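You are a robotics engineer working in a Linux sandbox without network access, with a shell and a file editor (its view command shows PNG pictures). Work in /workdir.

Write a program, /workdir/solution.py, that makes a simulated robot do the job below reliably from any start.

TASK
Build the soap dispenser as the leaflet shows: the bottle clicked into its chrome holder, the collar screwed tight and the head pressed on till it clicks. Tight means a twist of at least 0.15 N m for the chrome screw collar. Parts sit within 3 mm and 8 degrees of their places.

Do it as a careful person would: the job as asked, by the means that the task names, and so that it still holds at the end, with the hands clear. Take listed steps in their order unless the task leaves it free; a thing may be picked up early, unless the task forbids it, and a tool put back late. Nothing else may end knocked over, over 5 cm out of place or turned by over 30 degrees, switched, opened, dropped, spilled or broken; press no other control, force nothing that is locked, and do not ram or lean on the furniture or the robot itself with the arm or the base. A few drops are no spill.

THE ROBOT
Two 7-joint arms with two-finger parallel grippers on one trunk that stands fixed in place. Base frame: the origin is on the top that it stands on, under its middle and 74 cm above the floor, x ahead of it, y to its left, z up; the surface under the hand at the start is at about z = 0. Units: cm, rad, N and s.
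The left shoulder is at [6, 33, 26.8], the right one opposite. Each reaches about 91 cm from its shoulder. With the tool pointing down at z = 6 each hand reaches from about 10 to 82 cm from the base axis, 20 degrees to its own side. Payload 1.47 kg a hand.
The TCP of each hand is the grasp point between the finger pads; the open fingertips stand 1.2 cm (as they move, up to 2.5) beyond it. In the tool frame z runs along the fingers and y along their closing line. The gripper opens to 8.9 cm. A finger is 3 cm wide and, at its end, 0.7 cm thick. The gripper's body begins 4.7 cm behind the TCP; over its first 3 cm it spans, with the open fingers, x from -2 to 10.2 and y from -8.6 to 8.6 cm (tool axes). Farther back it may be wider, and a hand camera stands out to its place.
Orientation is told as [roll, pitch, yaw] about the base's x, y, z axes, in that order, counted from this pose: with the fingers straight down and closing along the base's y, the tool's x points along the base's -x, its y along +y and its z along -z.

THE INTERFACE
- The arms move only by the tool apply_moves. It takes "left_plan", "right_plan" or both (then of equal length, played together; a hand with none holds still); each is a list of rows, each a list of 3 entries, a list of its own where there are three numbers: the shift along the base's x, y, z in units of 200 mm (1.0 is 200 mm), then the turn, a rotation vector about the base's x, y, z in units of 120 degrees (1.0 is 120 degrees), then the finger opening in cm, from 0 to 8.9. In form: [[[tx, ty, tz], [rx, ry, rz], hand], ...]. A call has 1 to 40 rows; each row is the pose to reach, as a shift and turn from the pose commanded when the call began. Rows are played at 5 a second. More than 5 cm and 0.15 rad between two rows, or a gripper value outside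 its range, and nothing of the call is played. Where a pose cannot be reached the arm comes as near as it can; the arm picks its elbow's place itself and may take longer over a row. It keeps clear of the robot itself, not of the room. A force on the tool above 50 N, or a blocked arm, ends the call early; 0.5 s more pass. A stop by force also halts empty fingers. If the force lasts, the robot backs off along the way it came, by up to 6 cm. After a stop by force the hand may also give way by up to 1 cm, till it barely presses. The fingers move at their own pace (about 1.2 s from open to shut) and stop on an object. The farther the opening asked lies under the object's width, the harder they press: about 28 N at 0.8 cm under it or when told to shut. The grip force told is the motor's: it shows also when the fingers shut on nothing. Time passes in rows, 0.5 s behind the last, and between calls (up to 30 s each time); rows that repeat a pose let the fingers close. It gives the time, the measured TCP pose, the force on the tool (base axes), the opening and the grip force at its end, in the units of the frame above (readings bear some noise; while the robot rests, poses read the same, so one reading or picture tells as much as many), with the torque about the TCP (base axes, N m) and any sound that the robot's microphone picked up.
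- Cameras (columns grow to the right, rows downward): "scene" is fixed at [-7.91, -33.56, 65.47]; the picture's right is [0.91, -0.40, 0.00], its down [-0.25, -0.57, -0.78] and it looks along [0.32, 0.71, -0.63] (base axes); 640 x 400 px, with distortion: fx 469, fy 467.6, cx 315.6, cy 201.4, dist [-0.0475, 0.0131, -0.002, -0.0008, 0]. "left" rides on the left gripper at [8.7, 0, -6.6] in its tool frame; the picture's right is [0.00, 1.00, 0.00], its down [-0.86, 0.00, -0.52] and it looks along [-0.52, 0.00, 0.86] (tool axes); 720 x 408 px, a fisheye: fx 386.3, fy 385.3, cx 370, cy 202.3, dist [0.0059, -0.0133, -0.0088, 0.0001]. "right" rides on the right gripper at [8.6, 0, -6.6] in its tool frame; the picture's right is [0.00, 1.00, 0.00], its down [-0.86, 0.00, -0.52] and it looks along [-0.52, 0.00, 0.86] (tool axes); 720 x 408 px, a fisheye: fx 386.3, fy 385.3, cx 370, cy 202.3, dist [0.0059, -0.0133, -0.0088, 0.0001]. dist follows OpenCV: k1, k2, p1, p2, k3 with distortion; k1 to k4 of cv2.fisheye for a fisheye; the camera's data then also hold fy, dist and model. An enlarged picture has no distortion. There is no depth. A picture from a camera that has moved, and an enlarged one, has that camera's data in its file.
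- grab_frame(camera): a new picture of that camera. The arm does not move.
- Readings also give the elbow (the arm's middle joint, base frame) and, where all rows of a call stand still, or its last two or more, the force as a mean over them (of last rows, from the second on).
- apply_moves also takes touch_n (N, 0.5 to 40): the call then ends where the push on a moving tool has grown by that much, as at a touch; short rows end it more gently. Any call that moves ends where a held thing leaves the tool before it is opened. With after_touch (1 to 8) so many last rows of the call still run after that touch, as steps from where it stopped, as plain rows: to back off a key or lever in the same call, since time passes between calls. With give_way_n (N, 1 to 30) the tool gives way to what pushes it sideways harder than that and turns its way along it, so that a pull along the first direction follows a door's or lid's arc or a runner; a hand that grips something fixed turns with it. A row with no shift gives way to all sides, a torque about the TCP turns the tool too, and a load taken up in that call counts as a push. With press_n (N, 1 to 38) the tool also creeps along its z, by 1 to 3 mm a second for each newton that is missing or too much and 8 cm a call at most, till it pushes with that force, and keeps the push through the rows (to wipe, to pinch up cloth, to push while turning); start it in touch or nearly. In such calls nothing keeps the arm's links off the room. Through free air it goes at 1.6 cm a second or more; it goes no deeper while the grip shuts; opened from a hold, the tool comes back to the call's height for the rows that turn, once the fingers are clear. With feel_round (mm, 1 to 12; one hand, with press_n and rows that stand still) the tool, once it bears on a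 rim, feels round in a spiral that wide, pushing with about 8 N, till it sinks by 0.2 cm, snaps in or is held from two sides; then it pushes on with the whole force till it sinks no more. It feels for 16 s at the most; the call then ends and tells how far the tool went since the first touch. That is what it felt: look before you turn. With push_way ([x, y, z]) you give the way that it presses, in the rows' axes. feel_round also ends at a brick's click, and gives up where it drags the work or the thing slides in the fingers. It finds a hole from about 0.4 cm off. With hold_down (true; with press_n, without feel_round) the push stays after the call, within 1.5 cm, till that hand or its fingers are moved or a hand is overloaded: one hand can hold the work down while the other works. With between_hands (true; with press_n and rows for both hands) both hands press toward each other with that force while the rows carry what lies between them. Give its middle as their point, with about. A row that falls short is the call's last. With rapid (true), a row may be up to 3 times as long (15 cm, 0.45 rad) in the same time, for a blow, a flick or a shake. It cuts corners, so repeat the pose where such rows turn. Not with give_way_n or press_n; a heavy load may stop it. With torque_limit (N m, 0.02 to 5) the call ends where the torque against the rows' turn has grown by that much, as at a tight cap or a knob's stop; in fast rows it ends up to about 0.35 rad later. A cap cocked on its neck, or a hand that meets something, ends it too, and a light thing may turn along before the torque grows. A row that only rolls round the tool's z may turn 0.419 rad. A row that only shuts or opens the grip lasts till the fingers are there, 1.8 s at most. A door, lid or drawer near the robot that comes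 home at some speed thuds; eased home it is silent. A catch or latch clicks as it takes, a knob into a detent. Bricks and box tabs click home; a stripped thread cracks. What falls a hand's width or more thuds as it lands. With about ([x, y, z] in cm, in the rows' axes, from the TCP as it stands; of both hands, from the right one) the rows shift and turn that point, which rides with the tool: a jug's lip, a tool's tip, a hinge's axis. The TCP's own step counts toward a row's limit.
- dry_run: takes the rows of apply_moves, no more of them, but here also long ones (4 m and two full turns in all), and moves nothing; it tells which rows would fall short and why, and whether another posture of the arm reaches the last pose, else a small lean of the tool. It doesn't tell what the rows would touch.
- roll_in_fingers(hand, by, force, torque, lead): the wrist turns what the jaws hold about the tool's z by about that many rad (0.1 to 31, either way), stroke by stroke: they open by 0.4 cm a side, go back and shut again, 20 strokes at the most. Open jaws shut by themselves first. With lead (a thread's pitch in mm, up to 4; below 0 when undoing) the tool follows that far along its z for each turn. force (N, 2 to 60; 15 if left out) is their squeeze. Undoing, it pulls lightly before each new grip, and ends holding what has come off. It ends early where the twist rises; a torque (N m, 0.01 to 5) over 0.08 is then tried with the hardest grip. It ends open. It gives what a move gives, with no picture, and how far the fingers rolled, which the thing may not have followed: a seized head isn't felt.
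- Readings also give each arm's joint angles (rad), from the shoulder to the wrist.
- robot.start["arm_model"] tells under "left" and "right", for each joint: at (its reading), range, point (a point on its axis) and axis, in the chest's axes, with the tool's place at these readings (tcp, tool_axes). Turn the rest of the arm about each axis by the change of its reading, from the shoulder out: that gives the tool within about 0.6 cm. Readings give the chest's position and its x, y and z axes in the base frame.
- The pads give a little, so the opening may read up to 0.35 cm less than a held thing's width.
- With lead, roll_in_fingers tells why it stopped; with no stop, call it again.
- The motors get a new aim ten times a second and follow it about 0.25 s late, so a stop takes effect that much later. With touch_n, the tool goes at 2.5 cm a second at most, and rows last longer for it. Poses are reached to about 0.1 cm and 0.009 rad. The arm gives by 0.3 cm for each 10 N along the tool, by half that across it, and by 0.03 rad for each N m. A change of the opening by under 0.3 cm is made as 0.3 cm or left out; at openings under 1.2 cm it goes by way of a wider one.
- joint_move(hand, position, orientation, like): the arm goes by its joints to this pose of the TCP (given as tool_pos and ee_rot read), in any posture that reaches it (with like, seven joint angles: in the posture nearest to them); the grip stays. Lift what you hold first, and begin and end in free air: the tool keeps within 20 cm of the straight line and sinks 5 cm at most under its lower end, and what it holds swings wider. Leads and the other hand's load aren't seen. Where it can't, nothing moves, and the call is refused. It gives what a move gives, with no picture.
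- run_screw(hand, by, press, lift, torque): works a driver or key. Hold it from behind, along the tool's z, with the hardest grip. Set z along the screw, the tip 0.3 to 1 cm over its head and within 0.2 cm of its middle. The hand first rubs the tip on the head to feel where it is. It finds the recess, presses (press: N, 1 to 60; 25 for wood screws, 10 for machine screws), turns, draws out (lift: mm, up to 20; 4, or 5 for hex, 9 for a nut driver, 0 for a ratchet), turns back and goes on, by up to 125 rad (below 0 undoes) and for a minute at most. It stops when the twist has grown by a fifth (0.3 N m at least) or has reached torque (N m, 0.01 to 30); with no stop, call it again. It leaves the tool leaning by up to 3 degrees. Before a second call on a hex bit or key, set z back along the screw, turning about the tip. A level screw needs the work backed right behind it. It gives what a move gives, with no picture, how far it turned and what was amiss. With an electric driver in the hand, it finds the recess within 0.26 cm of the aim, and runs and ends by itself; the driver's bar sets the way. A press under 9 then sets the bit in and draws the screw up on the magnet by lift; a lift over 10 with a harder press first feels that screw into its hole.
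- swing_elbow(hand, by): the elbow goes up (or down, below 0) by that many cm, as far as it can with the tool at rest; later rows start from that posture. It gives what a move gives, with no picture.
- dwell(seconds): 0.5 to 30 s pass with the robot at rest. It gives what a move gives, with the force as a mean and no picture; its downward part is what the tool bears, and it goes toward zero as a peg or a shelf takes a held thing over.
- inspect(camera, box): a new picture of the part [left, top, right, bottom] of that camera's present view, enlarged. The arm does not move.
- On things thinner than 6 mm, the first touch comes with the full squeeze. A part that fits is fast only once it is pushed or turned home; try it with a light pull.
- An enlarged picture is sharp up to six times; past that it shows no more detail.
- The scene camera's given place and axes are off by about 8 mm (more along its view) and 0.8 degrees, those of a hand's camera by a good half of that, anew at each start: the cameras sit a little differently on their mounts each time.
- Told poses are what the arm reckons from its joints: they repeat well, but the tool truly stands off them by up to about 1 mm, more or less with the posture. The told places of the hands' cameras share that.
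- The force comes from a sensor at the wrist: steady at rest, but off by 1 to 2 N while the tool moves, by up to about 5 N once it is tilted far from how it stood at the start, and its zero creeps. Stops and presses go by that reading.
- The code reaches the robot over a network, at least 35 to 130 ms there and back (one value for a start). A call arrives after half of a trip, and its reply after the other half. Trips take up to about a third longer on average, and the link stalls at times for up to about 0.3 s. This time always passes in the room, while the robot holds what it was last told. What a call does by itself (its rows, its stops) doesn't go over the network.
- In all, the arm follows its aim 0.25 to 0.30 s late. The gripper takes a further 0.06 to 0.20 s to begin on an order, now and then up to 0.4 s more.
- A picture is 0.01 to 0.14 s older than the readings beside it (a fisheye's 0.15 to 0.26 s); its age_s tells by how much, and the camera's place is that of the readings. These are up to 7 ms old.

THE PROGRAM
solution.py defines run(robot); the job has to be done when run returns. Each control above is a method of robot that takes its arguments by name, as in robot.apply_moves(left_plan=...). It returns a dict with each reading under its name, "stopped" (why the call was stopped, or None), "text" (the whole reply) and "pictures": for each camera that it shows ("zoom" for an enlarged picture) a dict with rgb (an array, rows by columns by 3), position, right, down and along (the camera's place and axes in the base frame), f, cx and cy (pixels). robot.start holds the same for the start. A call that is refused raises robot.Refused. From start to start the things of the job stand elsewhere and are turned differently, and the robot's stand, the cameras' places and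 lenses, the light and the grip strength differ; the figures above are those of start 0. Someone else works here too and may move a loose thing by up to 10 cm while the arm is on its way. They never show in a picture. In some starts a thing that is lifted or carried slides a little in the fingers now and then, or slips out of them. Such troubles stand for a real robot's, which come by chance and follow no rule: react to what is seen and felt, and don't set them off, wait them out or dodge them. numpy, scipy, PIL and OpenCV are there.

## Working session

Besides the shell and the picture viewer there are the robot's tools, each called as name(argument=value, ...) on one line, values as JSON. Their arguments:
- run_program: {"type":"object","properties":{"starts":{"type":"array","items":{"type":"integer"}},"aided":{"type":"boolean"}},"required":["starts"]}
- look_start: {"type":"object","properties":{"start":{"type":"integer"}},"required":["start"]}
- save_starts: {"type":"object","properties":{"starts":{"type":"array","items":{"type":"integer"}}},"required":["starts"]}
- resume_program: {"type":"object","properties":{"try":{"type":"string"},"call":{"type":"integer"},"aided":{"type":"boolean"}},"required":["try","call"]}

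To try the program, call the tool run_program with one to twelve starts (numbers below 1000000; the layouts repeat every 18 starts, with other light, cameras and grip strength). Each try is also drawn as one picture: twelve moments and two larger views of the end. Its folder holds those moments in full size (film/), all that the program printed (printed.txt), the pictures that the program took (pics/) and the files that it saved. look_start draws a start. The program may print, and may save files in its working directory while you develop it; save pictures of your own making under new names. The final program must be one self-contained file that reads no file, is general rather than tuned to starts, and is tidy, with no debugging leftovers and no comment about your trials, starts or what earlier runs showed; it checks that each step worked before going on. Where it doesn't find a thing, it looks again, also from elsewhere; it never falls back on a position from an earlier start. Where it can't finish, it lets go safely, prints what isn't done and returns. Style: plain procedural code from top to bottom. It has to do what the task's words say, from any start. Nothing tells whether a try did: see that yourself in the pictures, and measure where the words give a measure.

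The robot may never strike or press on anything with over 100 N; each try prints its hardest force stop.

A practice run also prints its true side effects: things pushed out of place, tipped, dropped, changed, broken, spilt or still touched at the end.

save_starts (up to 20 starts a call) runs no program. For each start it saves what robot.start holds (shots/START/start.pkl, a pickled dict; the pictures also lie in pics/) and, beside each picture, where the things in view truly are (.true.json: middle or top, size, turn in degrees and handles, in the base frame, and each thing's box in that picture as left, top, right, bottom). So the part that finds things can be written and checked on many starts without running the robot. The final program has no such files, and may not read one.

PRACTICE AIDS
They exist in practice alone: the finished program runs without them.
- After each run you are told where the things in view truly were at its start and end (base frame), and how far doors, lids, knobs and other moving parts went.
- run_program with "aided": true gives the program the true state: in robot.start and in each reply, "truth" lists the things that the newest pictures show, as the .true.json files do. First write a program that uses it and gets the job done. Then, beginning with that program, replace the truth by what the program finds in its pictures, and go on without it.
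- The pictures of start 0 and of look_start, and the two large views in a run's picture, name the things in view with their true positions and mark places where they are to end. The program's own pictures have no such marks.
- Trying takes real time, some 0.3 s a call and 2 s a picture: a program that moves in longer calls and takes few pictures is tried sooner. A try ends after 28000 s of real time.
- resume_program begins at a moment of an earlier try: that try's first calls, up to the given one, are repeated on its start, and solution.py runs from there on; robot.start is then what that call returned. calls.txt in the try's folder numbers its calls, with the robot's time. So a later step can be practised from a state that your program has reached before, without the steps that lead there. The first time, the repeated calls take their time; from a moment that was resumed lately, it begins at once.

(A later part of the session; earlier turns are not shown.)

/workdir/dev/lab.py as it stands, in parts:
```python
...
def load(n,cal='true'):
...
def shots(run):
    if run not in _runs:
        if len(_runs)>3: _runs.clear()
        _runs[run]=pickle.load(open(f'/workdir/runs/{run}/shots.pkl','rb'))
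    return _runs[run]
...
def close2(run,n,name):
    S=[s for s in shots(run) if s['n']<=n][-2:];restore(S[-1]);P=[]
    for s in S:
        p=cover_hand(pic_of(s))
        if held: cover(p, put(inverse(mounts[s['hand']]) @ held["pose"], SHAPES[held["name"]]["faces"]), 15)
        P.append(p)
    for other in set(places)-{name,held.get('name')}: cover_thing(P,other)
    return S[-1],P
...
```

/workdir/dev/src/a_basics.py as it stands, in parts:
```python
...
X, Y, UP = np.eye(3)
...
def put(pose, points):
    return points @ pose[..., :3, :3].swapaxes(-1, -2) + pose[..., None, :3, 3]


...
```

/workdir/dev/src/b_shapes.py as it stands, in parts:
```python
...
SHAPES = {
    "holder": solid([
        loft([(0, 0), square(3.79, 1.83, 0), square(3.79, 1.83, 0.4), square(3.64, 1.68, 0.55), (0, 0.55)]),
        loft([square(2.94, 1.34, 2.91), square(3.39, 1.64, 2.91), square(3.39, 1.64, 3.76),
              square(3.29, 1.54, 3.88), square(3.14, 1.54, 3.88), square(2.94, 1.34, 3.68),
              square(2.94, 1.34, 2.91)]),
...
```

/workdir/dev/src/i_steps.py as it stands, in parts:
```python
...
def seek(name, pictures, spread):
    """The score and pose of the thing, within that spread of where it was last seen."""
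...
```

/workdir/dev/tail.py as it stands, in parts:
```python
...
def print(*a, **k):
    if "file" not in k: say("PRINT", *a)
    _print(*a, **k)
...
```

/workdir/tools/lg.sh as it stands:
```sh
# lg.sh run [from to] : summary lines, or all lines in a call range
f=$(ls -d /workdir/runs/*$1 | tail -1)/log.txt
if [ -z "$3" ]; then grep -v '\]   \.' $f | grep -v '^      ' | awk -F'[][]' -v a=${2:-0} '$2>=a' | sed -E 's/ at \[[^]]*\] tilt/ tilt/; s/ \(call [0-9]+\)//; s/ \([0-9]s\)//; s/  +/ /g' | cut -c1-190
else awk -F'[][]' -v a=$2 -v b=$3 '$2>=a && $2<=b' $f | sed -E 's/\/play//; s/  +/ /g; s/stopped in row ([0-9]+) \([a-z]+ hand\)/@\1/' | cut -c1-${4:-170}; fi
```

```bash
cd /workdir && bash tools/lg.sh 039_start3 648 724 130 | grep -v dry | sed 's/Mz [-0-9.]* //' | awk 'NR<52 || NR%2==0'; for s in 4 5 10 13 14 16; do echo "== $s"; grep -A400 "collar DONE" runs/039_start$s/log.txt | grep -e HEARD -e "\] aim" -e "\] lower" -e "\] see_on" | sed -E 's/ at \[[^]]*\] tilt/ tilt/; s/ \(call [0-9]+\)//; s/  +/ /g'| cut -c1-140 | head -4; done
```

```text
[648] nozzle_turn 0.6 yaw -77.0 (0s)
[648] measure_load scores [-0.03 -0.03] in tool [0.24 0.01 2.55] head at [ 18.37 -19.4 22.66] tilt 5.4 | TRUE [18.3, -19.4, 22.7] 
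[649] . lower/move l [20.08, -19.91, 22.89] F [0.1, 0.2, -0.4] o 3.07 27.5 {'touch_n': 4} 
[650] . lower/move l [20.0, -19.96, 21.85] F [0.5, 0.3, -0.1] o 3.07 27.4 {'touch_n': 4} 
[651] . lower/move l [20.07, -19.96, 21.36] F [0.5, 0.4, 0.6] o 3.07 27.8 {'touch_n': 2.5} @9: TOUCH as w 
[652] . lower/press l [20.07, -19.96, 21.36] F [0.1, 0.6, 2.1] o 3.07 27.2 
[653] . lower/press l [20.07, -19.96, 21.36] F [0.4, 0.9, 2.5] o 3.07 27.4 
[654] . lower/press l [20.07, -19.97, 21.36] F [0.1, 1.0, 4.1] o 3.07 27.6 
[655] . lower/press l [20.07, -19.97, 21.36] F [0.5, 0.2, 0.6] o 3.07 27.4 
[656] . lower/move l [20.03, -19.9, 21.95] F [-0.1, 0.4, -0.6] o 3.07 27.0 
[657] . lower/move l [19.92, -19.33, 21.79] F [0.5, -0.1, 0.0] o 3.07 27.4 {'touch_n': 4} 
[658] . lower/move l [19.93, -19.36, 21.38] F [0.1, 0.3, 0.2] o 3.07 27.9 {'touch_n': 2.5} @8: TOUCH as w 
[659] . lower/press l [19.93, -19.38, 21.38] F [0.2, 0.3, 1.9] o 3.07 27.2 
[660] . lower/press l [19.93, -19.38, 21.38] F [0.1, -0.3, 2.5] o 3.07 27.1 
[661] . lower/press l [19.94, -19.36, 21.38] F [-0.3, -0.8, 3.4] o 3.07 27.4 
[662] . lower/press l [19.94, -19.36, 21.38] F [0.1, -0.2, 0.9] o 3.07 27.4 
[663] . lower/move l [19.89, -19.31, 21.99] F [0.4, 0.0, -0.6] o 3.07 27.7 
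[664] . lower/move l [19.88, -19.44, 21.79] F [0.4, 0.3, -0.1] o 3.07 28.0 {'touch_n': 4} 
[665] . lower/move l [19.84, -19.39, 21.36] F [0.1, -0.3, 0.4] o 3.07 28.0 {'touch_n': 2.5} @8: TOUCH as w 
[666] . lower/press l [19.84, -19.4, 21.36] F [0.0, 0.5, 2.4] o 3.07 27.1 
[667] . lower/press l [19.84, -19.4, 21.36] F [-0.1, 0.4, 2.6] o 3.07 27.1 
[668] . lower/press l [19.85, -19.38, 21.36] F [-0.2, -0.5, 3.3] o 3.07 27.1 
[669] . lower/press l [19.85, -19.39, 21.36] F [0.1, 0.0, 0.8] o 3.07 27.3 
[670] . lower/move l [19.84, -19.31, 21.99] F [0.9, -0.1, -0.5] o 3.07 27.0 
[671] . lower/move l [20.05, -19.41, 21.76] F [0.5, 0.3, -0.4] o 3.07 27.4 {'touch_n': 4} 
[672] . lower/move l [20.07, -19.35, 21.27] F [0.5, 0.1, 0.1] o 3.07 27.6 {'touch_n': 2.5} @8: TOUCH as w 
[672] lower head True bottom [ 20.07 -19.34 17.3 ] (0s)
[673] . leave_in/press l [20.07, -19.37, 21.27] F [0.1, 1.0, 3.5] o 3.07 27.5 
[674] . leave_in/press l [20.06, -19.39, 21.25] F [0.6, 0.8, 5.5] o 3.07 27.4 
[675] . leave_in/press l [20.07, -19.4, 21.25] F [0.3, 2.1, 8.8] o 3.07 27.0 
[676] . leave_in/press l [20.06, -19.38, 21.24] F [-0.2, 1.4, 11.4] o 3.07 27.7 
[677] . leave_in/press l [20.05, -19.32, 21.19] F [-0.2, 0.3, 11.0] o 3.07 27.5 
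[678] . leave_in/press l [20.05, -19.36, 21.19] F [-0.5, 2.2, 15.5] o 3.07 27.2 
[679] . leave_in/press l [20.06, -19.37, 21.17] F [-0.7, 1.8, 17.9] o 3.07 27.6 
[680] . leave_in/press l [20.09, -19.34, 20.99] F [-0.3, -0.1, 16.9] o 3.07 26.2 
[681] . leave_in/press l [20.09, -19.33, 20.61] F [0.4, -1.1, 14.9] o 3.07 25.8 
[682] . leave_in/press l [20.09, -19.32, 20.61] F [0.5, -0.2, 17.3] o 3.07 26.1 
[683] . leave_in/press l [20.05, -19.34, 20.44] F [1.0, -1.9, 15.9] o 3.04 25.7 
[684] . leave_in/press l [20.07, -19.44, 20.32] F [0.7, -2.0, 16.9] o 3.0 24.2 
[685] . leave_in/press l [20.07, -19.47, 20.3] F [0.9, -3.1, 19.0] o 3.0 23.7 
[686] . leave_in/press l [20.09, -19.48, 20.28] F [0.9, -4.5, 21.1] o 3.0 24.1 
[687] . leave_in/press l [20.11, -19.5, 20.26] F [0.8, -4.2, 22.4] o 3.0 23.5 
[688] . leave_in/press l [20.04, -19.4, 19.6] F [1.0, -4.0, 18.5] o 3.0 17.3 
[689] . leave_in/press l [20.07, -19.53, 19.62] F [1.5, -3.4, -1.6] o 3.0 17.0 
[690] . let_go/grip l [19.99, -19.4, 19.61] F [0.3, -0.2, -0.2] o 3.63 0.1 
[691] . let_go/grip l [19.99, -19.4, 19.6] F [0.1, -0.5, 0.1] o 4.12 0.0 
[692] . glide/move l [19.9, -19.27, 25.41] F [0.1, 0.2, -0.3] o 4.12 0.1 
[693] . go/grip l [19.9, -19.27, 25.41] F [0.1, 0.2, -0.3] o 0.0 14.8 
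[695] . go_to_any/travel/swing l [19.94, -19.11, 26.56] F [0.2, 0.0, -0.4] o 0.0 14.9 
[698] . glide/move l [13.89, -19.08, 26.59] F [0.1, 0.2, 0.0] o 0.0 14.7 
[699] nozzle_turn 0.0 yaw -81.4 (0s)
[699] see_on_dispenser score [-0.02 -0.02] head at [ 18.41 -19.68 18.12] tilt 0.7 | TRUE [18.4, -19.5, 18.1] tilt 15 yaw -78.0 (ca
[701] . come_down/move l [20.05, -19.4, 23.37] F [0.3, -0.1, 0.3] o 0.0 14.2 {'touch_n': 4} 
[703] . come_down/move l [20.01, -19.38, 22.41] F [0.8, -0.4, 0.2] o 0.0 15.1 {'touch_n': 4} 
[705] . press_on/press l [20.0, -19.44, 22.12] F [0.2, 0.4, 2.7] o 0.0 14.8 
[707] . press_on/press l [20.01, -19.46, 22.08] F [-0.6, -0.7, 6.3] o 0.0 14.8 
[709] . press_on/press l [19.99, -19.46, 22.05] F [-0.4, -0.6, 11.0] o 0.0 14.6 
[711] . press_on/press l [19.99, -19.47, 22.0] F [-0.5, -0.9, 16.4] o 0.0 14.7 
[713] . press_on/press l [20.0, -19.44, 21.97] F [-1.0, -0.5, 22.3] o 0.0 14.8 
[715] . press_on/press l [19.99, -19.48, 21.96] F [-0.7, -0.7, 25.5] o 0.0 14.5 
[717] . press_on/press l [20.02, -19.5, 21.96] F [-1.2, -0.3, 30.6] o 0.0 14.2 
[719] . press_on/press l [19.98, -19.44, 21.94] F [-0.8, -1.3, 35.4] o 0.0 14.6 
[721] . press_on/press l [20.01, -19.52, 21.92] F [-1.0, -1.3, 39.8] o 0.0 14.7 
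[723] . press_on/press l [20.03, -19.53, 22.05] F [0.7, 0.1, 2.9] o 0.0 14.9 
[724] press_on top 19.58 clicks 1 pops 3 (0s)
== 4
[639] aim score [0.17] spot [ 24.94 -23.99 0. ] piston tilt 0.6 | TRUE [25.0, -24.0, 14.1] tilt 0 yaw -87.0 err [-0.02 -0.01 -0.1 ] (1s)
[649] lower head True bottom [ 24.99 -24.03 17.37] (0s)
[659] . leave_in/press/play r [24.96, -24.07, 20.22] F [-0.4, 0.7, 17.3] Mz 0.02 o 3.08 27.6 HEARD snap
[670] see_on_dispenser score [-0. -0.] head tilt 1.1 | TRUE [23.3, -24.3, 17.8] tilt 0 yaw -79.0 err [-0.01 -0.13 -0.12] (0s)
== 5
[624] aim score [0.34] spot [19.91 11.01 0. ] piston tilt 0.9 | TRUE [20.0, 11.0, 14.2] tilt 0 yaw -83.0 err [-0.14 0.04 -0.2 ] (1s)
[639] lower head True bottom [19.95 11.07 17.47] (0s)
[650] . leave_in/press/play r [20.18, 10.97, 20.32] F [-1.3, 1.0, 18.5] Mz -0.04 o 3.04 23.6 HEARD snap
[661] see_on_dispenser score [-0.03 -0.02] head tilt 5.9 | TRUE [18.3, 10.6, 17.6] tilt 6 yaw -75.0 err [ 0.16 -0.01 0.13] (1s)
== 10
[641] aim score [0.17] spot [ 30.05 -18.9 0. ] piston tilt 1.3 | TRUE [29.9, -19.0, 14.0] tilt 0 yaw -68.0 err [ 0.22 0.09 -0. ] (0s)
[652] lower head True bottom [ 30.1 -18.93 17.25] (0s)
[678] see_on_dispenser score [-0.02 -0.01] head tilt 5.2 | TRUE [28.4, -19.3, 18.5] tilt 12 yaw -77.0 err [ 0.38 -0.12 -0.62] (1s)
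[698] . press_on/press/play r [30.39, -18.8, 21.9] F [-0.4, 0.0, 1.0] Mz 0.0 o 0.0 16.5 HEARD snap
== 13
[534] aim score [0.21] spot [ 30.06 -19.13 0. ] piston tilt 1.1 | TRUE [30.0, -19.0, 14.0] tilt 0 yaw -50.0 err [ 0.11 -0.09 -0. ] (1s)
[545] lower head True bottom [ 30.08 -19.14 17.21] (0s)
[555] . leave_in/press/play l [30.33, -19.18, 20.26] F [0.8, 0.3, 13.7] Mz 0.0 o 3.02 17.9 HEARD snap
[568] see_on_dispenser score [-0. -0.] head tilt 4.4 | TRUE [28.5, -19.4, 17.9] tilt 6 yaw -77.0 err [-0.02 -0.14 -0.1 ] (1s)
== 14
[661] aim score [0.24] spot [24.92 6.12 0. ] piston tilt 1.1 | TRUE [25.0, 6.1, 14.0] tilt 0 yaw -45.0 err [-0.02 0.02 -0. ] (0s)
[672] lower head True bottom [24.91 6.1 17.16] (0s)
[680] . leave_in/press/play l [24.88, 6.08, 20.37] F [1.8, -1.0, 12.3] Mz 0.03 o 3.07 17.6 HEARD snap
[691] see_on_dispenser score [-0.01 -0.01] head tilt 1.6 | TRUE [23.4, 5.7, 17.9] tilt 2 yaw -79.0 err [-0.01 -0.01 -0.07] (1s)
== 16
[950] aim score [0.27] spot [24.81 5.98 0. ] piston tilt 4.6 | TRUE [24.9, 6.0, 14.0] tilt 0 yaw -108.0 err [-0.33 0.11 -0.01] (1s)
[961] lower head True bottom [24.81 5.94 17.26] (0s)
[971] . leave_in/press/play l [24.73, 6.0, 20.28] F [0.3, 0.8, 18.4] Mz -0.01 o 3.08 27.2 HEARD snap
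[982] see_on_dispenser score [-0. -0.] head tilt 1.3 | TRUE [23.3, 5.7, 17.8] tilt 0 yaw -78.0 err [-0.09 -0.06 -0.07] (0s)
```

```bash
cd /workdir && for r in 038_start8 038_start11 036_start0; do grep -A11 "lower head" runs/$r/log.txt | grep -v -e dry -e swing -e "go/grip" | sed -E 's/\/play//; s/  +/ /g; s/Mz [-0-9.]* //' | cut -c1-110; echo; done; cat > /tmp/endtilt.py <<'E'
import pickle,sys,glob
for d in sorted(glob.glob(f'/workdir/runs/{sys.argv[1]}_*')):
    T=pickle.load(open(d+'/shots.pkl','rb'))[-1]['truth']
    print(d[14:],' '.join(f"{k[:4]} {T[k]['tilt']}" for k in ('bottle','seal','chamber','spring','piston','collar','head') if k in T))
E
python /tmp/endtilt.py 039
```

```text
[1053] lower head True bottom [29.95 21.08 17.21] (0s)
[1054] . leave_in/press l [29.98, 21.08, 21.22] F [-1.0, -0.4, 4.2] o 3.04 18.6 
[1055] . leave_in/press l [29.99, 21.09, 21.2] F [-0.8, -1.1, 5.8] o 3.04 19.2 
[1056] . leave_in/press l [30.0, 21.12, 21.17] F [0.2, 0.0, 9.0] o 3.04 19.3 
[1057] . leave_in/press l [30.01, 21.11, 21.16] F [-0.9, 0.4, 12.9] o 3.04 18.9 
[1058] . leave_in/press l [30.02, 21.12, 21.1] F [-0.6, -0.6, 15.0] o 3.04 19.2 
[1059] . leave_in/press l [29.97, 21.07, 21.13] F [-0.4, -1.0, 1.9] o 3.04 19.0 
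[1062] . glide/move l [29.85, 21.12, 25.48] F [0.0, -0.3, 0.3] o 4.16 0.1 
--
[1151] lower head True bottom [29.97 21.04 17.41] (0s)
[1152] . leave_in/press l [28.25, 19.99, 21.39] F [-1.1, -0.5, 4.0] o 3.04 21.6 
[1153] . leave_in/press l [28.21, 20.03, 21.32] F [-0.1, -0.7, 7.8] o 3.04 22.0 
[1154] . leave_in/press l [28.26, 19.99, 21.17] F [-2.1, -0.7, 10.3] o 3.04 21.4 
[1155] . leave_in/press l [28.25, 20.0, 21.18] F [0.5, 0.2, 0.8] o 3.04 21.2 
[1158] . glide/move l [28.25, 20.01, 25.47] F [-0.7, -0.2, -0.4] o 4.06 0.0 
[1165] . glide/move l [24.01, 22.94, 26.45] F [0.1, -0.6, 0.3] o 0.0 18.5 

[809] lower head True bottom [19.97 -9.08 17.3 ] (0s)
[810] . leave_in/press l [20.86, -8.6, 21.81] F [-0.3, -0.3, 3.1] o 3.1 16.7 
[811] . leave_in/press l [20.85, -8.6, 21.79] F [1.1, 0.3, 4.5] o 3.1 17.0 
[812] . leave_in/press l [20.84, -8.68, 21.72] F [0.9, 1.3, 8.1] o 3.1 16.7 
[813] . leave_in/press l [20.85, -8.68, 21.72] F [1.0, 0.3, 10.8] o 3.1 16.6 
[814] . leave_in/press l [20.87, -8.67, 21.69] F [0.0, 0.0, 13.3] o 3.1 16.8 
[815] . leave_in/press l [20.84, -8.63, 21.69] F [0.5, -0.2, 0.5] o 3.1 16.6 
[818] . glide/move l [20.87, -8.62, 25.96] F [0.8, -0.2, -0.3] o 4.18 0.1 
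--
[914] lower head True bottom [19.99 -9.17 17.33] (0s)
[915] . leave_in/press l [21.09, -7.31, 19.86] F [-0.4, 1.9, 4.3] o 3.1 18.9 
[916] . leave_in/press l [21.08, -7.33, 19.85] F [-0.1, 1.5, 5.5] o 3.1 18.9 
[917] . leave_in/press l [21.11, -7.32, 19.83] F [-1.2, 1.3, 9.7] o 3.1 19.0 
[918] . leave_in/press l [21.14, -7.28, 19.8] F [-1.0, 1.3, 13.2] o 3.1 19.0 
[919] . leave_in/press l [21.12, -7.3, 19.83] F [0.0, 1.2, 0.5] o 3.1 18.7 
[922] . glide/move l [21.08, -7.19, 23.99] F [-0.1, 1.1, -0.5] o 4.07 0.1 

[1058] lower head True bottom [19.98 20.95 17.29] (0s)
[1059] . leave_in/press r [19.97, 20.98, 20.83] F [-0.5, -0.4, 3.8] o 3.04 21.6 
[1060] . leave_in/press r [19.96, 20.97, 20.81] F [0.1, 1.0, 4.4] o 3.04 21.8 
[1061] . leave_in/press r [19.95, 20.97, 20.74] F [0.0, 0.1, 6.8] o 3.04 21.2 
[1062] . leave_in/press r [19.97, 20.96, 20.7] F [-0.5, 1.0, 8.9] o 3.04 21.7 
[1063] . leave_in/press r [19.96, 20.98, 20.7] F [0.0, -0.1, 10.9] o 3.04 21.4 
[1064] . leave_in/press r [19.98, 21.01, 20.69] F [-0.9, -0.5, 13.6] o 3.04 21.9 
[1065] . leave_in/press r [19.97, 20.99, 20.69] F [-0.3, 0.1, 1.5] o 3.04 21.8 
[1068] . glide/move r [19.95, 20.85, 24.96] F [0.0, 0.0, 0.3] o 4.12 0.2 

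039_start10 bott 0 seal 0 cham 0 spri 0 pist 0 coll 0 head 1
039_start13 bott 0 seal 0 cham 0 spri 0 pist 0 coll 0 head 3
039_start14 bott 0 seal 0 cham 0 spri 0 pist 0 coll 0 head 2
039_start15 bott 0 seal 0 cham 0 spri 0 pist 0 coll 0 head 0
039_start16 bott 0 seal 0 cham 0 spri 0 pist 0 coll 0 head 0
039_start3 bott 0 seal 0 cham 0 spri 0 pist 0 coll 0 head 2
039_start4 bott 0 seal 0 cham 0 spri 0 pist 0 coll 0 head 0
039_start5 bott 0 seal 0 cham 0 spri 0 pist 0 coll 0 head 2
```

```bash
cd /workdir && grep -h "press_on top" runs/03[4-9]_*/log.txt | awk '{print $4}' | sort -n | tr '\n' ' '; echo; for r in 038_start8 038_start11 036_start0; do grep "pick_up/grip" runs/$r/log.txt | awk '{print $(NF-1),$NF}' | tr '\n' ';'; echo; done
cat > /tmp/h3.py <<'E'
exec(open('/workdir/dev/lab.py').read())
E=[]
for d in sorted(glob.glob('/workdir/runs/03[4689]_*')):
    run=os.path.basename(d);prev=None
    for s in shots(run):
        if len(s['built'])==7 and 'aim' in s['who'] and 'aim' in prev['who']:
            r=[];sc=[]
            for nm,l in (('piston',.025),('piston',.006),('collar',0)):
                _,P=close2(run,s['n'],nm);q,pose=seek(nm,P,[.2,.2,0,l,l,0]);sc.append(q)
                r.append((put(pose,SHAPES[nm]['height']*UP[None])[0]-s['truth']['piston']['centre'])[:2])
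            E.append(r);print(run,np.round(sc,2),np.round(r,2).ravel())
        prev=s
E=np.array(E);print(np.sqrt((E**2).sum(2).mean(0)),np.sqrt((E[:,1:].mean(1)**2).sum(1).mean()))
E
python /tmp/h3.py
```

```text
11.86 11.86 11.87 11.87 11.88 11.88 11.88 11.89 11.89 11.89 11.89 11.90 11.90 11.90 11.90 11.90 11.91 11.91 11.92 11.93 11.97 12.19 12.19 12.20 12.20 12.20 12.21 12.21 12.21 12.21 12.21 12.21 12.22 12.22 12.23 12.23 12.23 12.24 12.25 12.25 12.25 12.26 12.31 12.44 12.46 12.46 12.47 12.47 12.48 12.48 12.49 12.49 12.50 12.50 12.50 12.50 12.50 12.51 12.53 12.54 12.55 12.72 12.73 12.74 12.74 12.74 12.74 12.75 12.75 12.75 12.76 12.76 12.76 12.76 12.77 12.77 12.77 12.77 12.78 12.78 12.78 12.78 12.78 12.79 12.79 12.79 12.79 12.79 12.80 12.80 12.80 14.93 16.61 16.61 16.62 19.05 19.06 19.07 19.09 19.09 19.11 19.12 19.13 19.13 19.14 19.17 19.18 19.23 19.24 19.43 19.58 19.59 
5.79 27.5;3.81 17.3;2.21 21.2;2.21 22.0;1.09 17.8;1.57 17.3;0.99 20.2;4.54 26.9;3.04 18.8;3.07 21.9;
5.76 22.6;3.82 18.0;2.2 21.7;1.08 11.2;1.55 18.4;1.01 20.3;4.46 22.0;3.1 16.6;3.1 18.5;
5.8 28.0;5.8 27.5;3.8 17.8;2.2 27.8;2.2 27.3;1.08 17.9;1.56 17.8;1.0 24.5;4.52 27.6;3.04 21.9;
034_start10 [0.27 0.23 0.24] [ 0.13 -0.02  0.27 -0.07  0.12  0.09]
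034_start10 [0.2  0.18 0.15] [ 0.09 -0.02  0.08 -0.03  0.02  0.06]
034_start12 [0.21 0.19 0.35] [-0.11  0.06 -0.11  0.05 -0.1   0.05]
034_start17 [0.23 0.2  0.38] [-0.28  0.02 -0.26  0.02 -0.04  0.05]
034_start17 [0.2  0.18 0.34] [-0.05  0.22 -0.07  0.24  0.06  0.02]
034_start7 [0.24 0.23 0.3 ] [ 0.02 -0.15  0.03 -0.13 -0.06  0.07]
034_start9 [0.14 0.14 0.32] [-0.15  0.15 -0.13  0.15 -0.07 -0.03]
036_start0 [0.28 0.27 0.37] [-0.08 -0.09 -0.08 -0.08 -0.05 -0.05]
036_start2 [0.19 0.19 0.32] [-0.07 -0.06 -0.07 -0.06 -0.06 -0.02]
036_start6 [0.29 0.27 0.22] [ 0.03 -0.03 -0.04 -0.01 -0.01 -0.05]
038_start1 [0.29 0.26 0.31] [-0.1  -0.03 -0.11 -0.02 -0.05 -0.01]
038_start11 [0.18 0.19 0.37] [ 0.11 -0.01  0.11 -0.01  0.07 -0.05]
038_start11 [0.31 0.27 0.03] [-0.16 -0.32  0.01 -0.02  0.04  0.04]
038_start8 [0.29 0.29 0.27] [-0.08  0.   -0.09 -0.   -0.06 -0.  ]
038_start8 [0.2  0.19 0.21] [-0.02  0.05 -0.03  0.06  0.03  0.08]
039_start10 [0.14 0.13 0.35] [0.05 0.05 0.13 0.11 0.13 0.02]
039_start13 [0.23 0.17 0.25] [ 0.06 -0.12  0.02 -0.17  0.07 -0.13]
039_start14 [0.22 0.22 0.37] [-0.08  0.02 -0.07  0.01 -0.03 -0.03]
039_start16 [0.18 0.18 0.3 ] [-0.09 -0.02 -0.07  0.02 -0.06 -0.02]
039_start3 [0.16 0.1  0.2 ] [-0.04  0.01 -0.19 -0.14 -0.08 -0.09]
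039_start3 [0.29 0.3  0.31] [-0.01 -0.15 -0.02 -0.14 -0.01 -0.17]
039_start4 [0.24 0.23 0.33] [-0.06  0.01 -0.06  0.   -0.01 -0.05]
039_start5 [0.33 0.33 0.3 ] [-0.09  0.01 -0.09  0.03  0.1  -0.05]
[0.148 0.148 0.092] 0.10607435342733607
```

```bash
cd /workdir; wc -l dev/src/*.py; cat dev/build.sh; cat dev/ed.py; cat dev/src/i_steps.py
```

```text
   91 dev/src/a_basics.py
  144 dev/src/b_shapes.py
  200 dev/src/c_vision.py
  135 dev/src/d_search.py
  305 dev/src/e_arm.py
  123 dev/src/f_scene.py
  199 dev/src/g_plan.py
  351 dev/src/h_handle.py
  429 dev/src/i_steps.py
 1977 total
cd /workdir; cat dev/src/*.py > solution.py; [ "$1" = final ] || cat dev/tail.py >> solution.py; python -c "import solution" && wc -l solution.py
import glob
def sub(a,b):
    hits=[f for f in sorted(glob.glob('/workdir/dev/src/*.py')) if a in open(f).read()]
    assert len(hits)==1 and open(hits[0]).read().count(a)==1,(hits,a)
    s=open(hits[0]).read();open(hits[0],'w').write(s.replace(a,b))
def redef(code):
    import re
    name=re.match(r'\s*def (\w+)',code).group(1);rep(name,code)
def rep(name,code):
    import re
    for f in sorted(glob.glob('/workdir/dev/src/*.py')):
        s=open(f).read();m=re.search(r'^def '+name+r'\(.*?\n(?=\n\n\S|\n*\Z)',s,re.S|re.M)
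        if m:
            code=code.strip('\n')
            open(f,'w').write(s[:m.start()]+(code+'\n'+s[m.end():] if code else s[m.end()+2:]));return
    raise KeyError(name)
# ---------------------------------------------------------------- putting a part in

# part -> the thing that it is aimed at, the hardest push on it in the fingers, and how much too high it may be let go
ENTRIES = {"bottle": ("holder", 8, 1.5), "seal": ("bottle", 3, 0.3), "chamber": ("seal", 4, 0.3),
           "ball": ("chamber", 3, 0.3), "spring": ("chamber", 3, 0.3), "piston": ("chamber", 20, 0.3),
           "collar": ("chamber", 4, 0.3), "head": ("piston", 3, 0.0)}


def height_of(hand):
    return tool(hand)[2, 3]


def tips_at(hand):
    return height_of(hand) - fingertip(openings[hand])


def press(hand, force, depth, done=bool):
    """Pushes down step by step till done(), or up to that force or depth, then eases off.

    The arm yields sideways under the load. Each step makes up for that, so that nothing is levered,
    and gives way only to a clear push from the side, as that of a chamfer.
    """
    start, zero = tool(hand)[:3, 3], state[hand + "_force"] * LEVEL
    sent = gone = aside = STILL
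    for _ in range(60):
        push = state[hand + "_force"] - zero
        if done() or push[2] > force or gone[2] < -depth:
            break
        aside = aside + unit(push * LEVEL) * np.clip(0.04 * (length(push[:2]) - 0.8 - 0.08 * push[2]), 0, 0.1)
        step = (aside + 0.015 * push - gone).clip(-0.15, 0.15) * LEVEL - min(0.2, force / 40) * UP
        if play(hand, step, STILL, 1):
            return
        sent, gone = sent + step, tool(hand)[:3, 3] - start
    play(hand, gone - sent, STILL, 5)


def top_of(name):
    return put(places[name], SHAPES[name]["height"] * UP[None])[0]


def seek(name, pictures, spread):
    """The score and pose of the thing, within that spread of where it was last seen."""
    def rate(tries, slack):
        return likeness(name, tries, pictures, slack)

    spread, height = np.array(spread), SHAPES[name]["height"] / 2
    tries = nudged(places[name], random.normal(size=(3000, 6)) * spread, height)
    pose = climb(rate, tries[rate(tries, 0.2).argmax()], spread / 3, 0.2, height)
    pose = fit(name, pose, pictures, spread, 0.1)
    return likeness(name, pose[None], pictures, 0.08)[0], pose


def aim(hand, name):
    """The point on the table under the top of a built-in thing, as this hand sees it from where it is."""
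    start, lean_by = tool(hand), 0.025 * (name == "piston")
    spread = [0.2, 0.2, 0.05 * (name == "holder"), lean_by, lean_by, 0.01 * (name == "holder")]
    score, pose = seek(name, close_pictures(hand, name), spread)
    if score > 0.12:
        places[name] = shifted(pose, (places[name] - pose)[2, 3] * UP)
    glide(hand, start)
    return top_of(name) * LEVEL


def lower(goal, meets):
    """Lowers the held part to its goal, feeling round wherever it is stopped; tells whether it got there.

    Meets: the height of the part at which it may first touch.
    The head sinks only a little on the rod before it is pressed, so its rim is set on the rod first, to compare.
    """
    hand, name = held["hand"], held["name"]
    pose, (_, force, leeway) = goal @ inverse(held["pose"]), ENTRIES[name]
    enough = pose[2, 3] + leeway
    offsets = [0.1 * np.sqrt(k) * turn((2.4 * k + state["t"]) * UP) @ X for k in range(8 if force < 10 else 3)]
    if name == "head":
        offsets.insert(0, 0.65 * unit(pose[:3, 1] * LEVEL))
    for gap in (1.5, 0.5):
        move(hand, shifted(pose, offsets[0] + (meets + gap - goal[2, 3]) * UP), 0.4, touch_n=4)
    for k, offset in enumerate(offsets):
        if k:
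            move(hand, shifted(tool(hand), 0.6 * UP))
            move(hand, shifted(pose, offset + (height_of(hand) - 0.2 - pose[2, 3]) * UP), touch_n=4)
        move(hand, shifted(pose, offset), 0.1, touch_n=2.5)
        if height_of(hand) > enough:
            press(hand, force, height_of(hand) - enough)
        feel_load()
        if name == "head" and k == 0:
            enough = height_of(hand) - 0.09
        elif height_of(hand) < enough + 0.01:
            return True
    return False


def leave_in(hand, name):
    """Sees that the part will stay when it is let go, and lets it go."""
    if name == "piston":
        press(hand, 13, 0.3)
    if name == "head":
        press(hand, 30, 1.3, lambda: clicks() > 1)
    if name == "chamber":
        path = shifted(tool(hand), np.outer(np.arange(0, 4.6, 0.2), -UP))
        roomy = np.cumprod(hand_gaps(path, held["width"], obstacles(hand)) > 0.25)
        move(hand, path[max(roomy.sum() - 1, 0)], 0.1, touch_n=2.5)
    let_go()
    if name == "chamber":
        grip(hand, 4.6)
        grip(hand, 7.5)
    back_off()


def put_in(name):
    """Brings the held part into the dispenser and lets it go there. The collar is threaded over the rod first."""
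    hand = held["hand"]
    for _ in range(4):
        goal = carry(entry_poses(name))
        if goal is None:
            break
        spot = aim(hand, ENTRIES[name][0])
        goal = frame(spot + HEIGHTS[name][1] * UP, nearest_to(goal, entry_poses(name))[:3, :3])
        stages = [(goal, HEIGHTS[name][0])]
        if name == "collar":
            stages = [(frame(aim(hand, "piston") + 14.2 * UP, goal[:3, :3]), 15.3), (goal, 12.6)]
        measure_load()
        if length((tool(hand) @ held["pose"] - goal)[:3, 2]) < 0.3:
            above = shifted(goal @ inverse(held["pose"]), hover(name) * UP)
            state["way back"] = hand, above
            if all(lower(*stage) for stage in stages):
                return leave_in(hand, name)
        back_off()
    raise RuntimeError(f"the {name} does not go in as it is held")


# ---------------------------------------------------------------- making each part fast

TIGHT = 0.28    # N m: the twist that the collar is given


def stand_over(height, opening, turns=range(0, 360, 15)):
    """Brings a hand, fingers down, to 4 cm over that height of the dispenser; gives the hand."""
    poses = in_dispenser(height + 6.5) @ yawed(np.array(turns) * DEGREE) @ frame(axes=FINGERS_DOWN)

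    def go(hand):
        park(other_than(hand))
        grip(hand, opening)
        go_to_any(hand, poses, descent=height - 7)
        state["way back"] = hand, tool(hand)

    return with_either_hand(poses[0, :3, 3], go)


def see_on_dispenser(hand, name):
    """Finds the part about where it was let go, or at a second look farther off, and notes its place."""
    for spread in ([0.15, 0.15, 0.3, 0.03, 0.03, 0.05], [0.3, 0.3, 2.0, 0.12, 0.12, 0.15]):
        pictures = close_pictures(hand, name)
        score, pose = seek(name, pictures, spread)
        if score > 0.45 * max(USUAL_SCORE[name], 0.4):
            places[name] = pose @ yawed(nozzle_turn(pose, pictures) if name == "head" else 0)
            return
    lose(name, "is not on the dispenser")


def come_down(hand, spot, height):
    """Sets the tool straight over a spot and lowers it till the fingertips are at that height."""
    pose = tool(hand)
    pose[:3, :3] = turn(np.cross(pose[:3, 2], -UP)) @ pose[:3, :3]
    pose[:2, 3] = spot[:2]
    glide(hand, pose)
    state["way back"] = hand, pose
    for gap in (1.0, 0.4, 0):
        move(hand, shifted(pose, (height + gap + fingertip(openings[hand]) - pose[2, 3]) * UP), 0.5, touch_n=4)
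    if tips_at(hand) > height + 1.2:
        raise RuntimeError(f"the {hand} hand cannot come down on the dispenser")


def press_on(hand, spot, height, force, done=bool):
    """Presses the fingertips on what stands at about that height; gives the height that it has afterwards."""
    come_down(hand, spot, height + 0.4)
    move(hand, shifted(tool(hand), -1.2 * UP), 0.1, touch_n=3)
    press(hand, force, 1.6, done)
    top = tips_at(hand)
    back_off()
    return top


def clicks():
    """How many of the snap fits hold, by what has been heard."""
    return state["sounds"].count("snap") - state["sounds"].count("pop")


def click_bottle():
    hand = stand_over(12, 2.6)
    see_on_dispenser(hand, "bottle")
    top = press_on(hand, places["holder"][:3, 3], 12.2, 40, clicks)
    return clicks() > 0 and abs(top - 11.9) < 0.3


def click_bottle_again():
    """Presses on what the bottle bears by now, with a finger on either side of the rod."""
    height = 13.3 if on_dispenser("collar") or "collar" in built else 12.7
    press_on(stand_over(20, 2.6), places["holder"][:3, 3], height, 40, clicks)
    state["sounds"] = ["snap"]


def seat_seal():
    hand = stand_over(12.7, 2.0)
    see_on_dispenser(hand, "seal")
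    return abs(press_on(hand, places["seal"][:3, 3], 12.8, 40, lambda: tips_at(hand) < 12.25) - 12.15) < 0.25


def seat_chamber():
    places["chamber"] = in_dispenser(HEIGHTS["chamber"][2])
    hand = stand_over(16, 2.0)
    see_on_dispenser(hand, "chamber")
    top = press_on(hand, top_of("chamber"), max(top_of("chamber")[2], 12.6), 10)
    return abs(top - 12.5) < 0.25 and "chamber" in bore_shows()


def bore_shows():
    """Which of chamber, ball and spring are at home, seen from straight above: the ball glints, the coil shines."""
    spot = in_dispenser(12.5)[:3, 3]
    picture = look(view(spot, 19, (0,)), spot, 2)
    score, pose = seek("chamber", [picture], [0.15, 0.15, 0, 0, 0, 0])
    ball = fit("ball", frame([*middle_of("chamber", pose)[:2], HEIGHTS["ball"][2]]), [picture], [0.1] * 3 + [0] * 3, 0.1)
    rings = loft([(radius, 2.9) for radius in np.arange(0, 0.95, 0.02)], 48, to_camera(picture) @ ball)
    shade = np.log(cv2.remap(picture["rgb"], np.float32(pixels(picture, rings)), None, cv2.INTER_LINEAR).mean(2) + 30)
    glint = min(1, shade[:20].max() - np.median(shade[:20]))
    coil = np.median((shade[27:-4] - np.maximum(shade[23:-8], shade[31:])).max(0))
    signs = score > 0.33, likeness("ball", ball[None], [picture], 0.05)[0] + 0.3 * glint > 0.62, coil > 0.2
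    return ("chamber", "ball", "spring")[:np.cumprod(signs).sum()]


def seat_ball():
    if not any("ball" in bore_shows() for _ in range(2)):
        lose("ball", "is not in the chamber")
    return True


def seat_spring():
    """A spring that has caught in the chamber's mouth is tapped down."""
    if "spring" in bore_shows():
        return True
    hand = stand_over(15, 0.0)
    see_on_dispenser(hand, "spring")
    press_on(hand, top_of("spring"), top_of("spring")[2], 5)
    return "spring" in bore_shows()


def seat_piston():
    hand = stand_over(17.4, 0.0)
    see_on_dispenser(hand, "piston")
    return abs(places["piston"][2, 3] - HEIGHTS["piston"][2]) < 0.3


def roll(hand, angle, **options):
    return play(hand, STILL, angle * UP, 1 + int(abs(angle) / (0.2 if options else 0.35)), **options)


def roll_to(hand, pose, beyond):
    roll(hand, turn_vector((pose @ inverse(tool(hand)))[:3, :3])[2] + beyond)


def free_roll(hand, step):
    """How far the tool, fingers down, can roll in up to six such steps."""
    return step * max(k for k in range(7) if k == 0 or is_clear(hand, tool(hand) @ yawed(-step * np.arange(k + 1))))


def centred(middle, pose, push):
    """The pose, shifted toward the axis of a thing that pushes so on the fingers that grip it."""
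    return shifted(middle, 0.4 * ((pose - middle)[:3, 3] + 0.04 * push) * LEVEL)


def turn_on(hand, angle, zero):
    """One stroke on the gripped collar, in small steps once it resists; gives the twist at its end."""
    if not roll(hand, angle, press_n=4, give_way_n=1, torque_limit=0.1):
        return 0.0
    for _ in range(14):
        roll(hand, -0.02)
        if state[hand + "_moment"][2] - zero > TIGHT:
            break
    return state[hand + "_moment"][2] - zero


def screw_collar():
    """Turns the collar on, stroke by stroke, till it takes well over the twist that counts as tight.

    A grip off the middle levers the bottle out of its catch; the hand then grips again, better centred.
    """
    hand = stand_over(17.4, 5.6)
    see_on_dispenser(hand, "collar")
    come_down(hand, (middle_of("collar", places["collar"]) + places["holder"][:3, 3]) / 2, 11.5)
    middle, twist, regrips = tool(hand), 0.0, 0
    back, on = free_roll(hand, 0.25), free_roll(hand, -0.25)
    for _ in range(6 + int(25 / max(back - on, 0.5))):
        roll_to(hand, middle, back)
        move(hand, middle @ yawed(-back))
        free, zero = np.array(state[hand + "_force"]), state[hand + "_moment"][2]
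        grip(hand, 3.7)
        gripped = abs(state[hand + "_opening"] - 4.5) < 0.25
        middle = centred(middle, tool(hand), state[hand + "_force"] - free)
        if clicks() or regrips == 6:
            twist = turn_on(hand, on - back, zero)
        else:
            regrips += 1
        pose, push = tool(hand), np.array(state[hand + "_force"])
        grip(hand, 5.6)
        middle = centred(middle, pose, push - state[hand + "_force"])
        if twist > TIGHT or not gripped:
            break
    roll_to(hand, middle, 0)
    back_off()
    places["collar"] = in_dispenser(HEIGHTS["collar"][2])
    see_on_dispenser(hand, "collar")
    return twist > TIGHT and places["collar"][2, 3] < HEIGHTS["collar"][2] + 0.3


def point_nozzle():
    """Turns the head till its nozzle is seen to point toward the robot; tells whether it does."""
    for _ in range(4):
        hand = stand_over(20, 4.2, (60, 90, 120, 240, 270, 300))
        see_on_dispenser(hand, "head")
        off = turn_vector((places["head"] @ inverse(in_dispenser(0)))[:3, :3])[2]
        if abs(off) < 4.5 * DEGREE:
            return True
        come_down(hand, top_of("head"), 18.6)
        grip(hand, 2.5)
        roll(hand, -off, torque_limit=0.1)
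        grip(hand, 4.2)
        back_off()
    return False


def click_head():
    hand = stand_over(20, 0.0)
    see_on_dispenser(hand, "head")
    top = top_of("head")
    if tilt(places["head"]) > 0.2 or length((top - places["holder"][:3, 3])[:2]) > 0.8:
        return False
    height = press_on(hand, top, top[2], 40, lambda: clicks() > 1 and tips_at(hand) < 19.3)
    places["head"] = shifted(places["head"], (height - top[2]) * UP)
    return abs(height - 19.07) < 0.25 and point_nozzle() and clicks() > 1


FINISH = {"bottle": click_bottle, "seal": seat_seal, "chamber": seat_chamber, "ball": seat_ball,
          "spring": seat_spring, "piston": seat_piston, "collar": screw_collar, "head": click_head}


def build_in(name):
    """Puts the part in and makes it fast. One that will not go home is taken out and put in afresh."""
    if built and not clicks():
        click_bottle_again()
    askew, state["askew"] = state["askew"], False
    if askew or not on_dispenser(name):
        if name not in places and name not in survey():
            comb_table(name)
        if not built:
            clear_holder()
        fetch(name)
        put_in(name)
    if not (FINISH[name]() or tilt(places[name]) < 0.2 and FINISH[name]()):
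        state["askew"] = True
        raise RuntimeError(f"the {name} is not home")
    places[name] = in_dispenser(HEIGHTS[name][2])
    built.append(name)
    shunned.clear()
    state["mishaps"] = 0


# ---------------------------------------------------------------- the job

def begin(robot):
    state.update(robot.start, robot=robot, lenses=robot.start["pictures"], sounds=[], bags=np.zeros((0, 4)),
                 room=np.array([[-50, -60], [75, 70]]), mishaps=0, askew=False)
    state["way back"] = None
    state["parked"] = {hand: postures(hand, parking(hand)[None])[0][0] for hand in SIDE}
    places["stand"] = EYE
    for hand in SIDE:
        mounts[hand], openings[hand] = CAMERA_MOUNT, 8.9
        trail.append((hand, joints(hand)))


def raise_hands():
    for hand in SIDE:
        move(hand, shifted(tool(hand), max(0, 42 - height_of(hand)) * UP), touch_n=15)
    for hand in sorted(SIDE, key=lambda hand: -SIDE[hand] * tool(hand)[1, 3]):
        park(hand)


def tidy_up():
    """After a mishap: draws the hand back and puts down what it still holds."""
    feel_load()
    back_off()
    if held:
        set_down()


def next_step():
    tidy_up()
    if "holder" not in places:
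        raise_hands()
    build_in(PARTS[len(built)])


def let_go_here():
    """Lowers a part that is still held till it touches, and lets it go."""
    if held:
        hand = held["hand"]
        state["way back"] = hand, tool(hand)
        move(hand, shifted(tool(hand), -height_of(hand) * UP), touch_n=3)
        let_go()
        back_off()


def attempt(step):
    try:
        step()
        return True
    except (RuntimeError, state["robot"].Refused) as trouble:
        print("Mishap:", trouble)
        return False


def run(robot):
    begin(robot)
    while len(built) < len(PARTS) and state["mishaps"] < 10:
        if not attempt(next_step):
            shunned.append(trail[-1])
            state["mishaps"] += 1
    for step in (tidy_up, let_go_here, park_both):
        attempt(step)
    print("Not done: " + ", ".join(PARTS[len(built):]) if len(built) < len(PARTS) else "The dispenser is built.")
```

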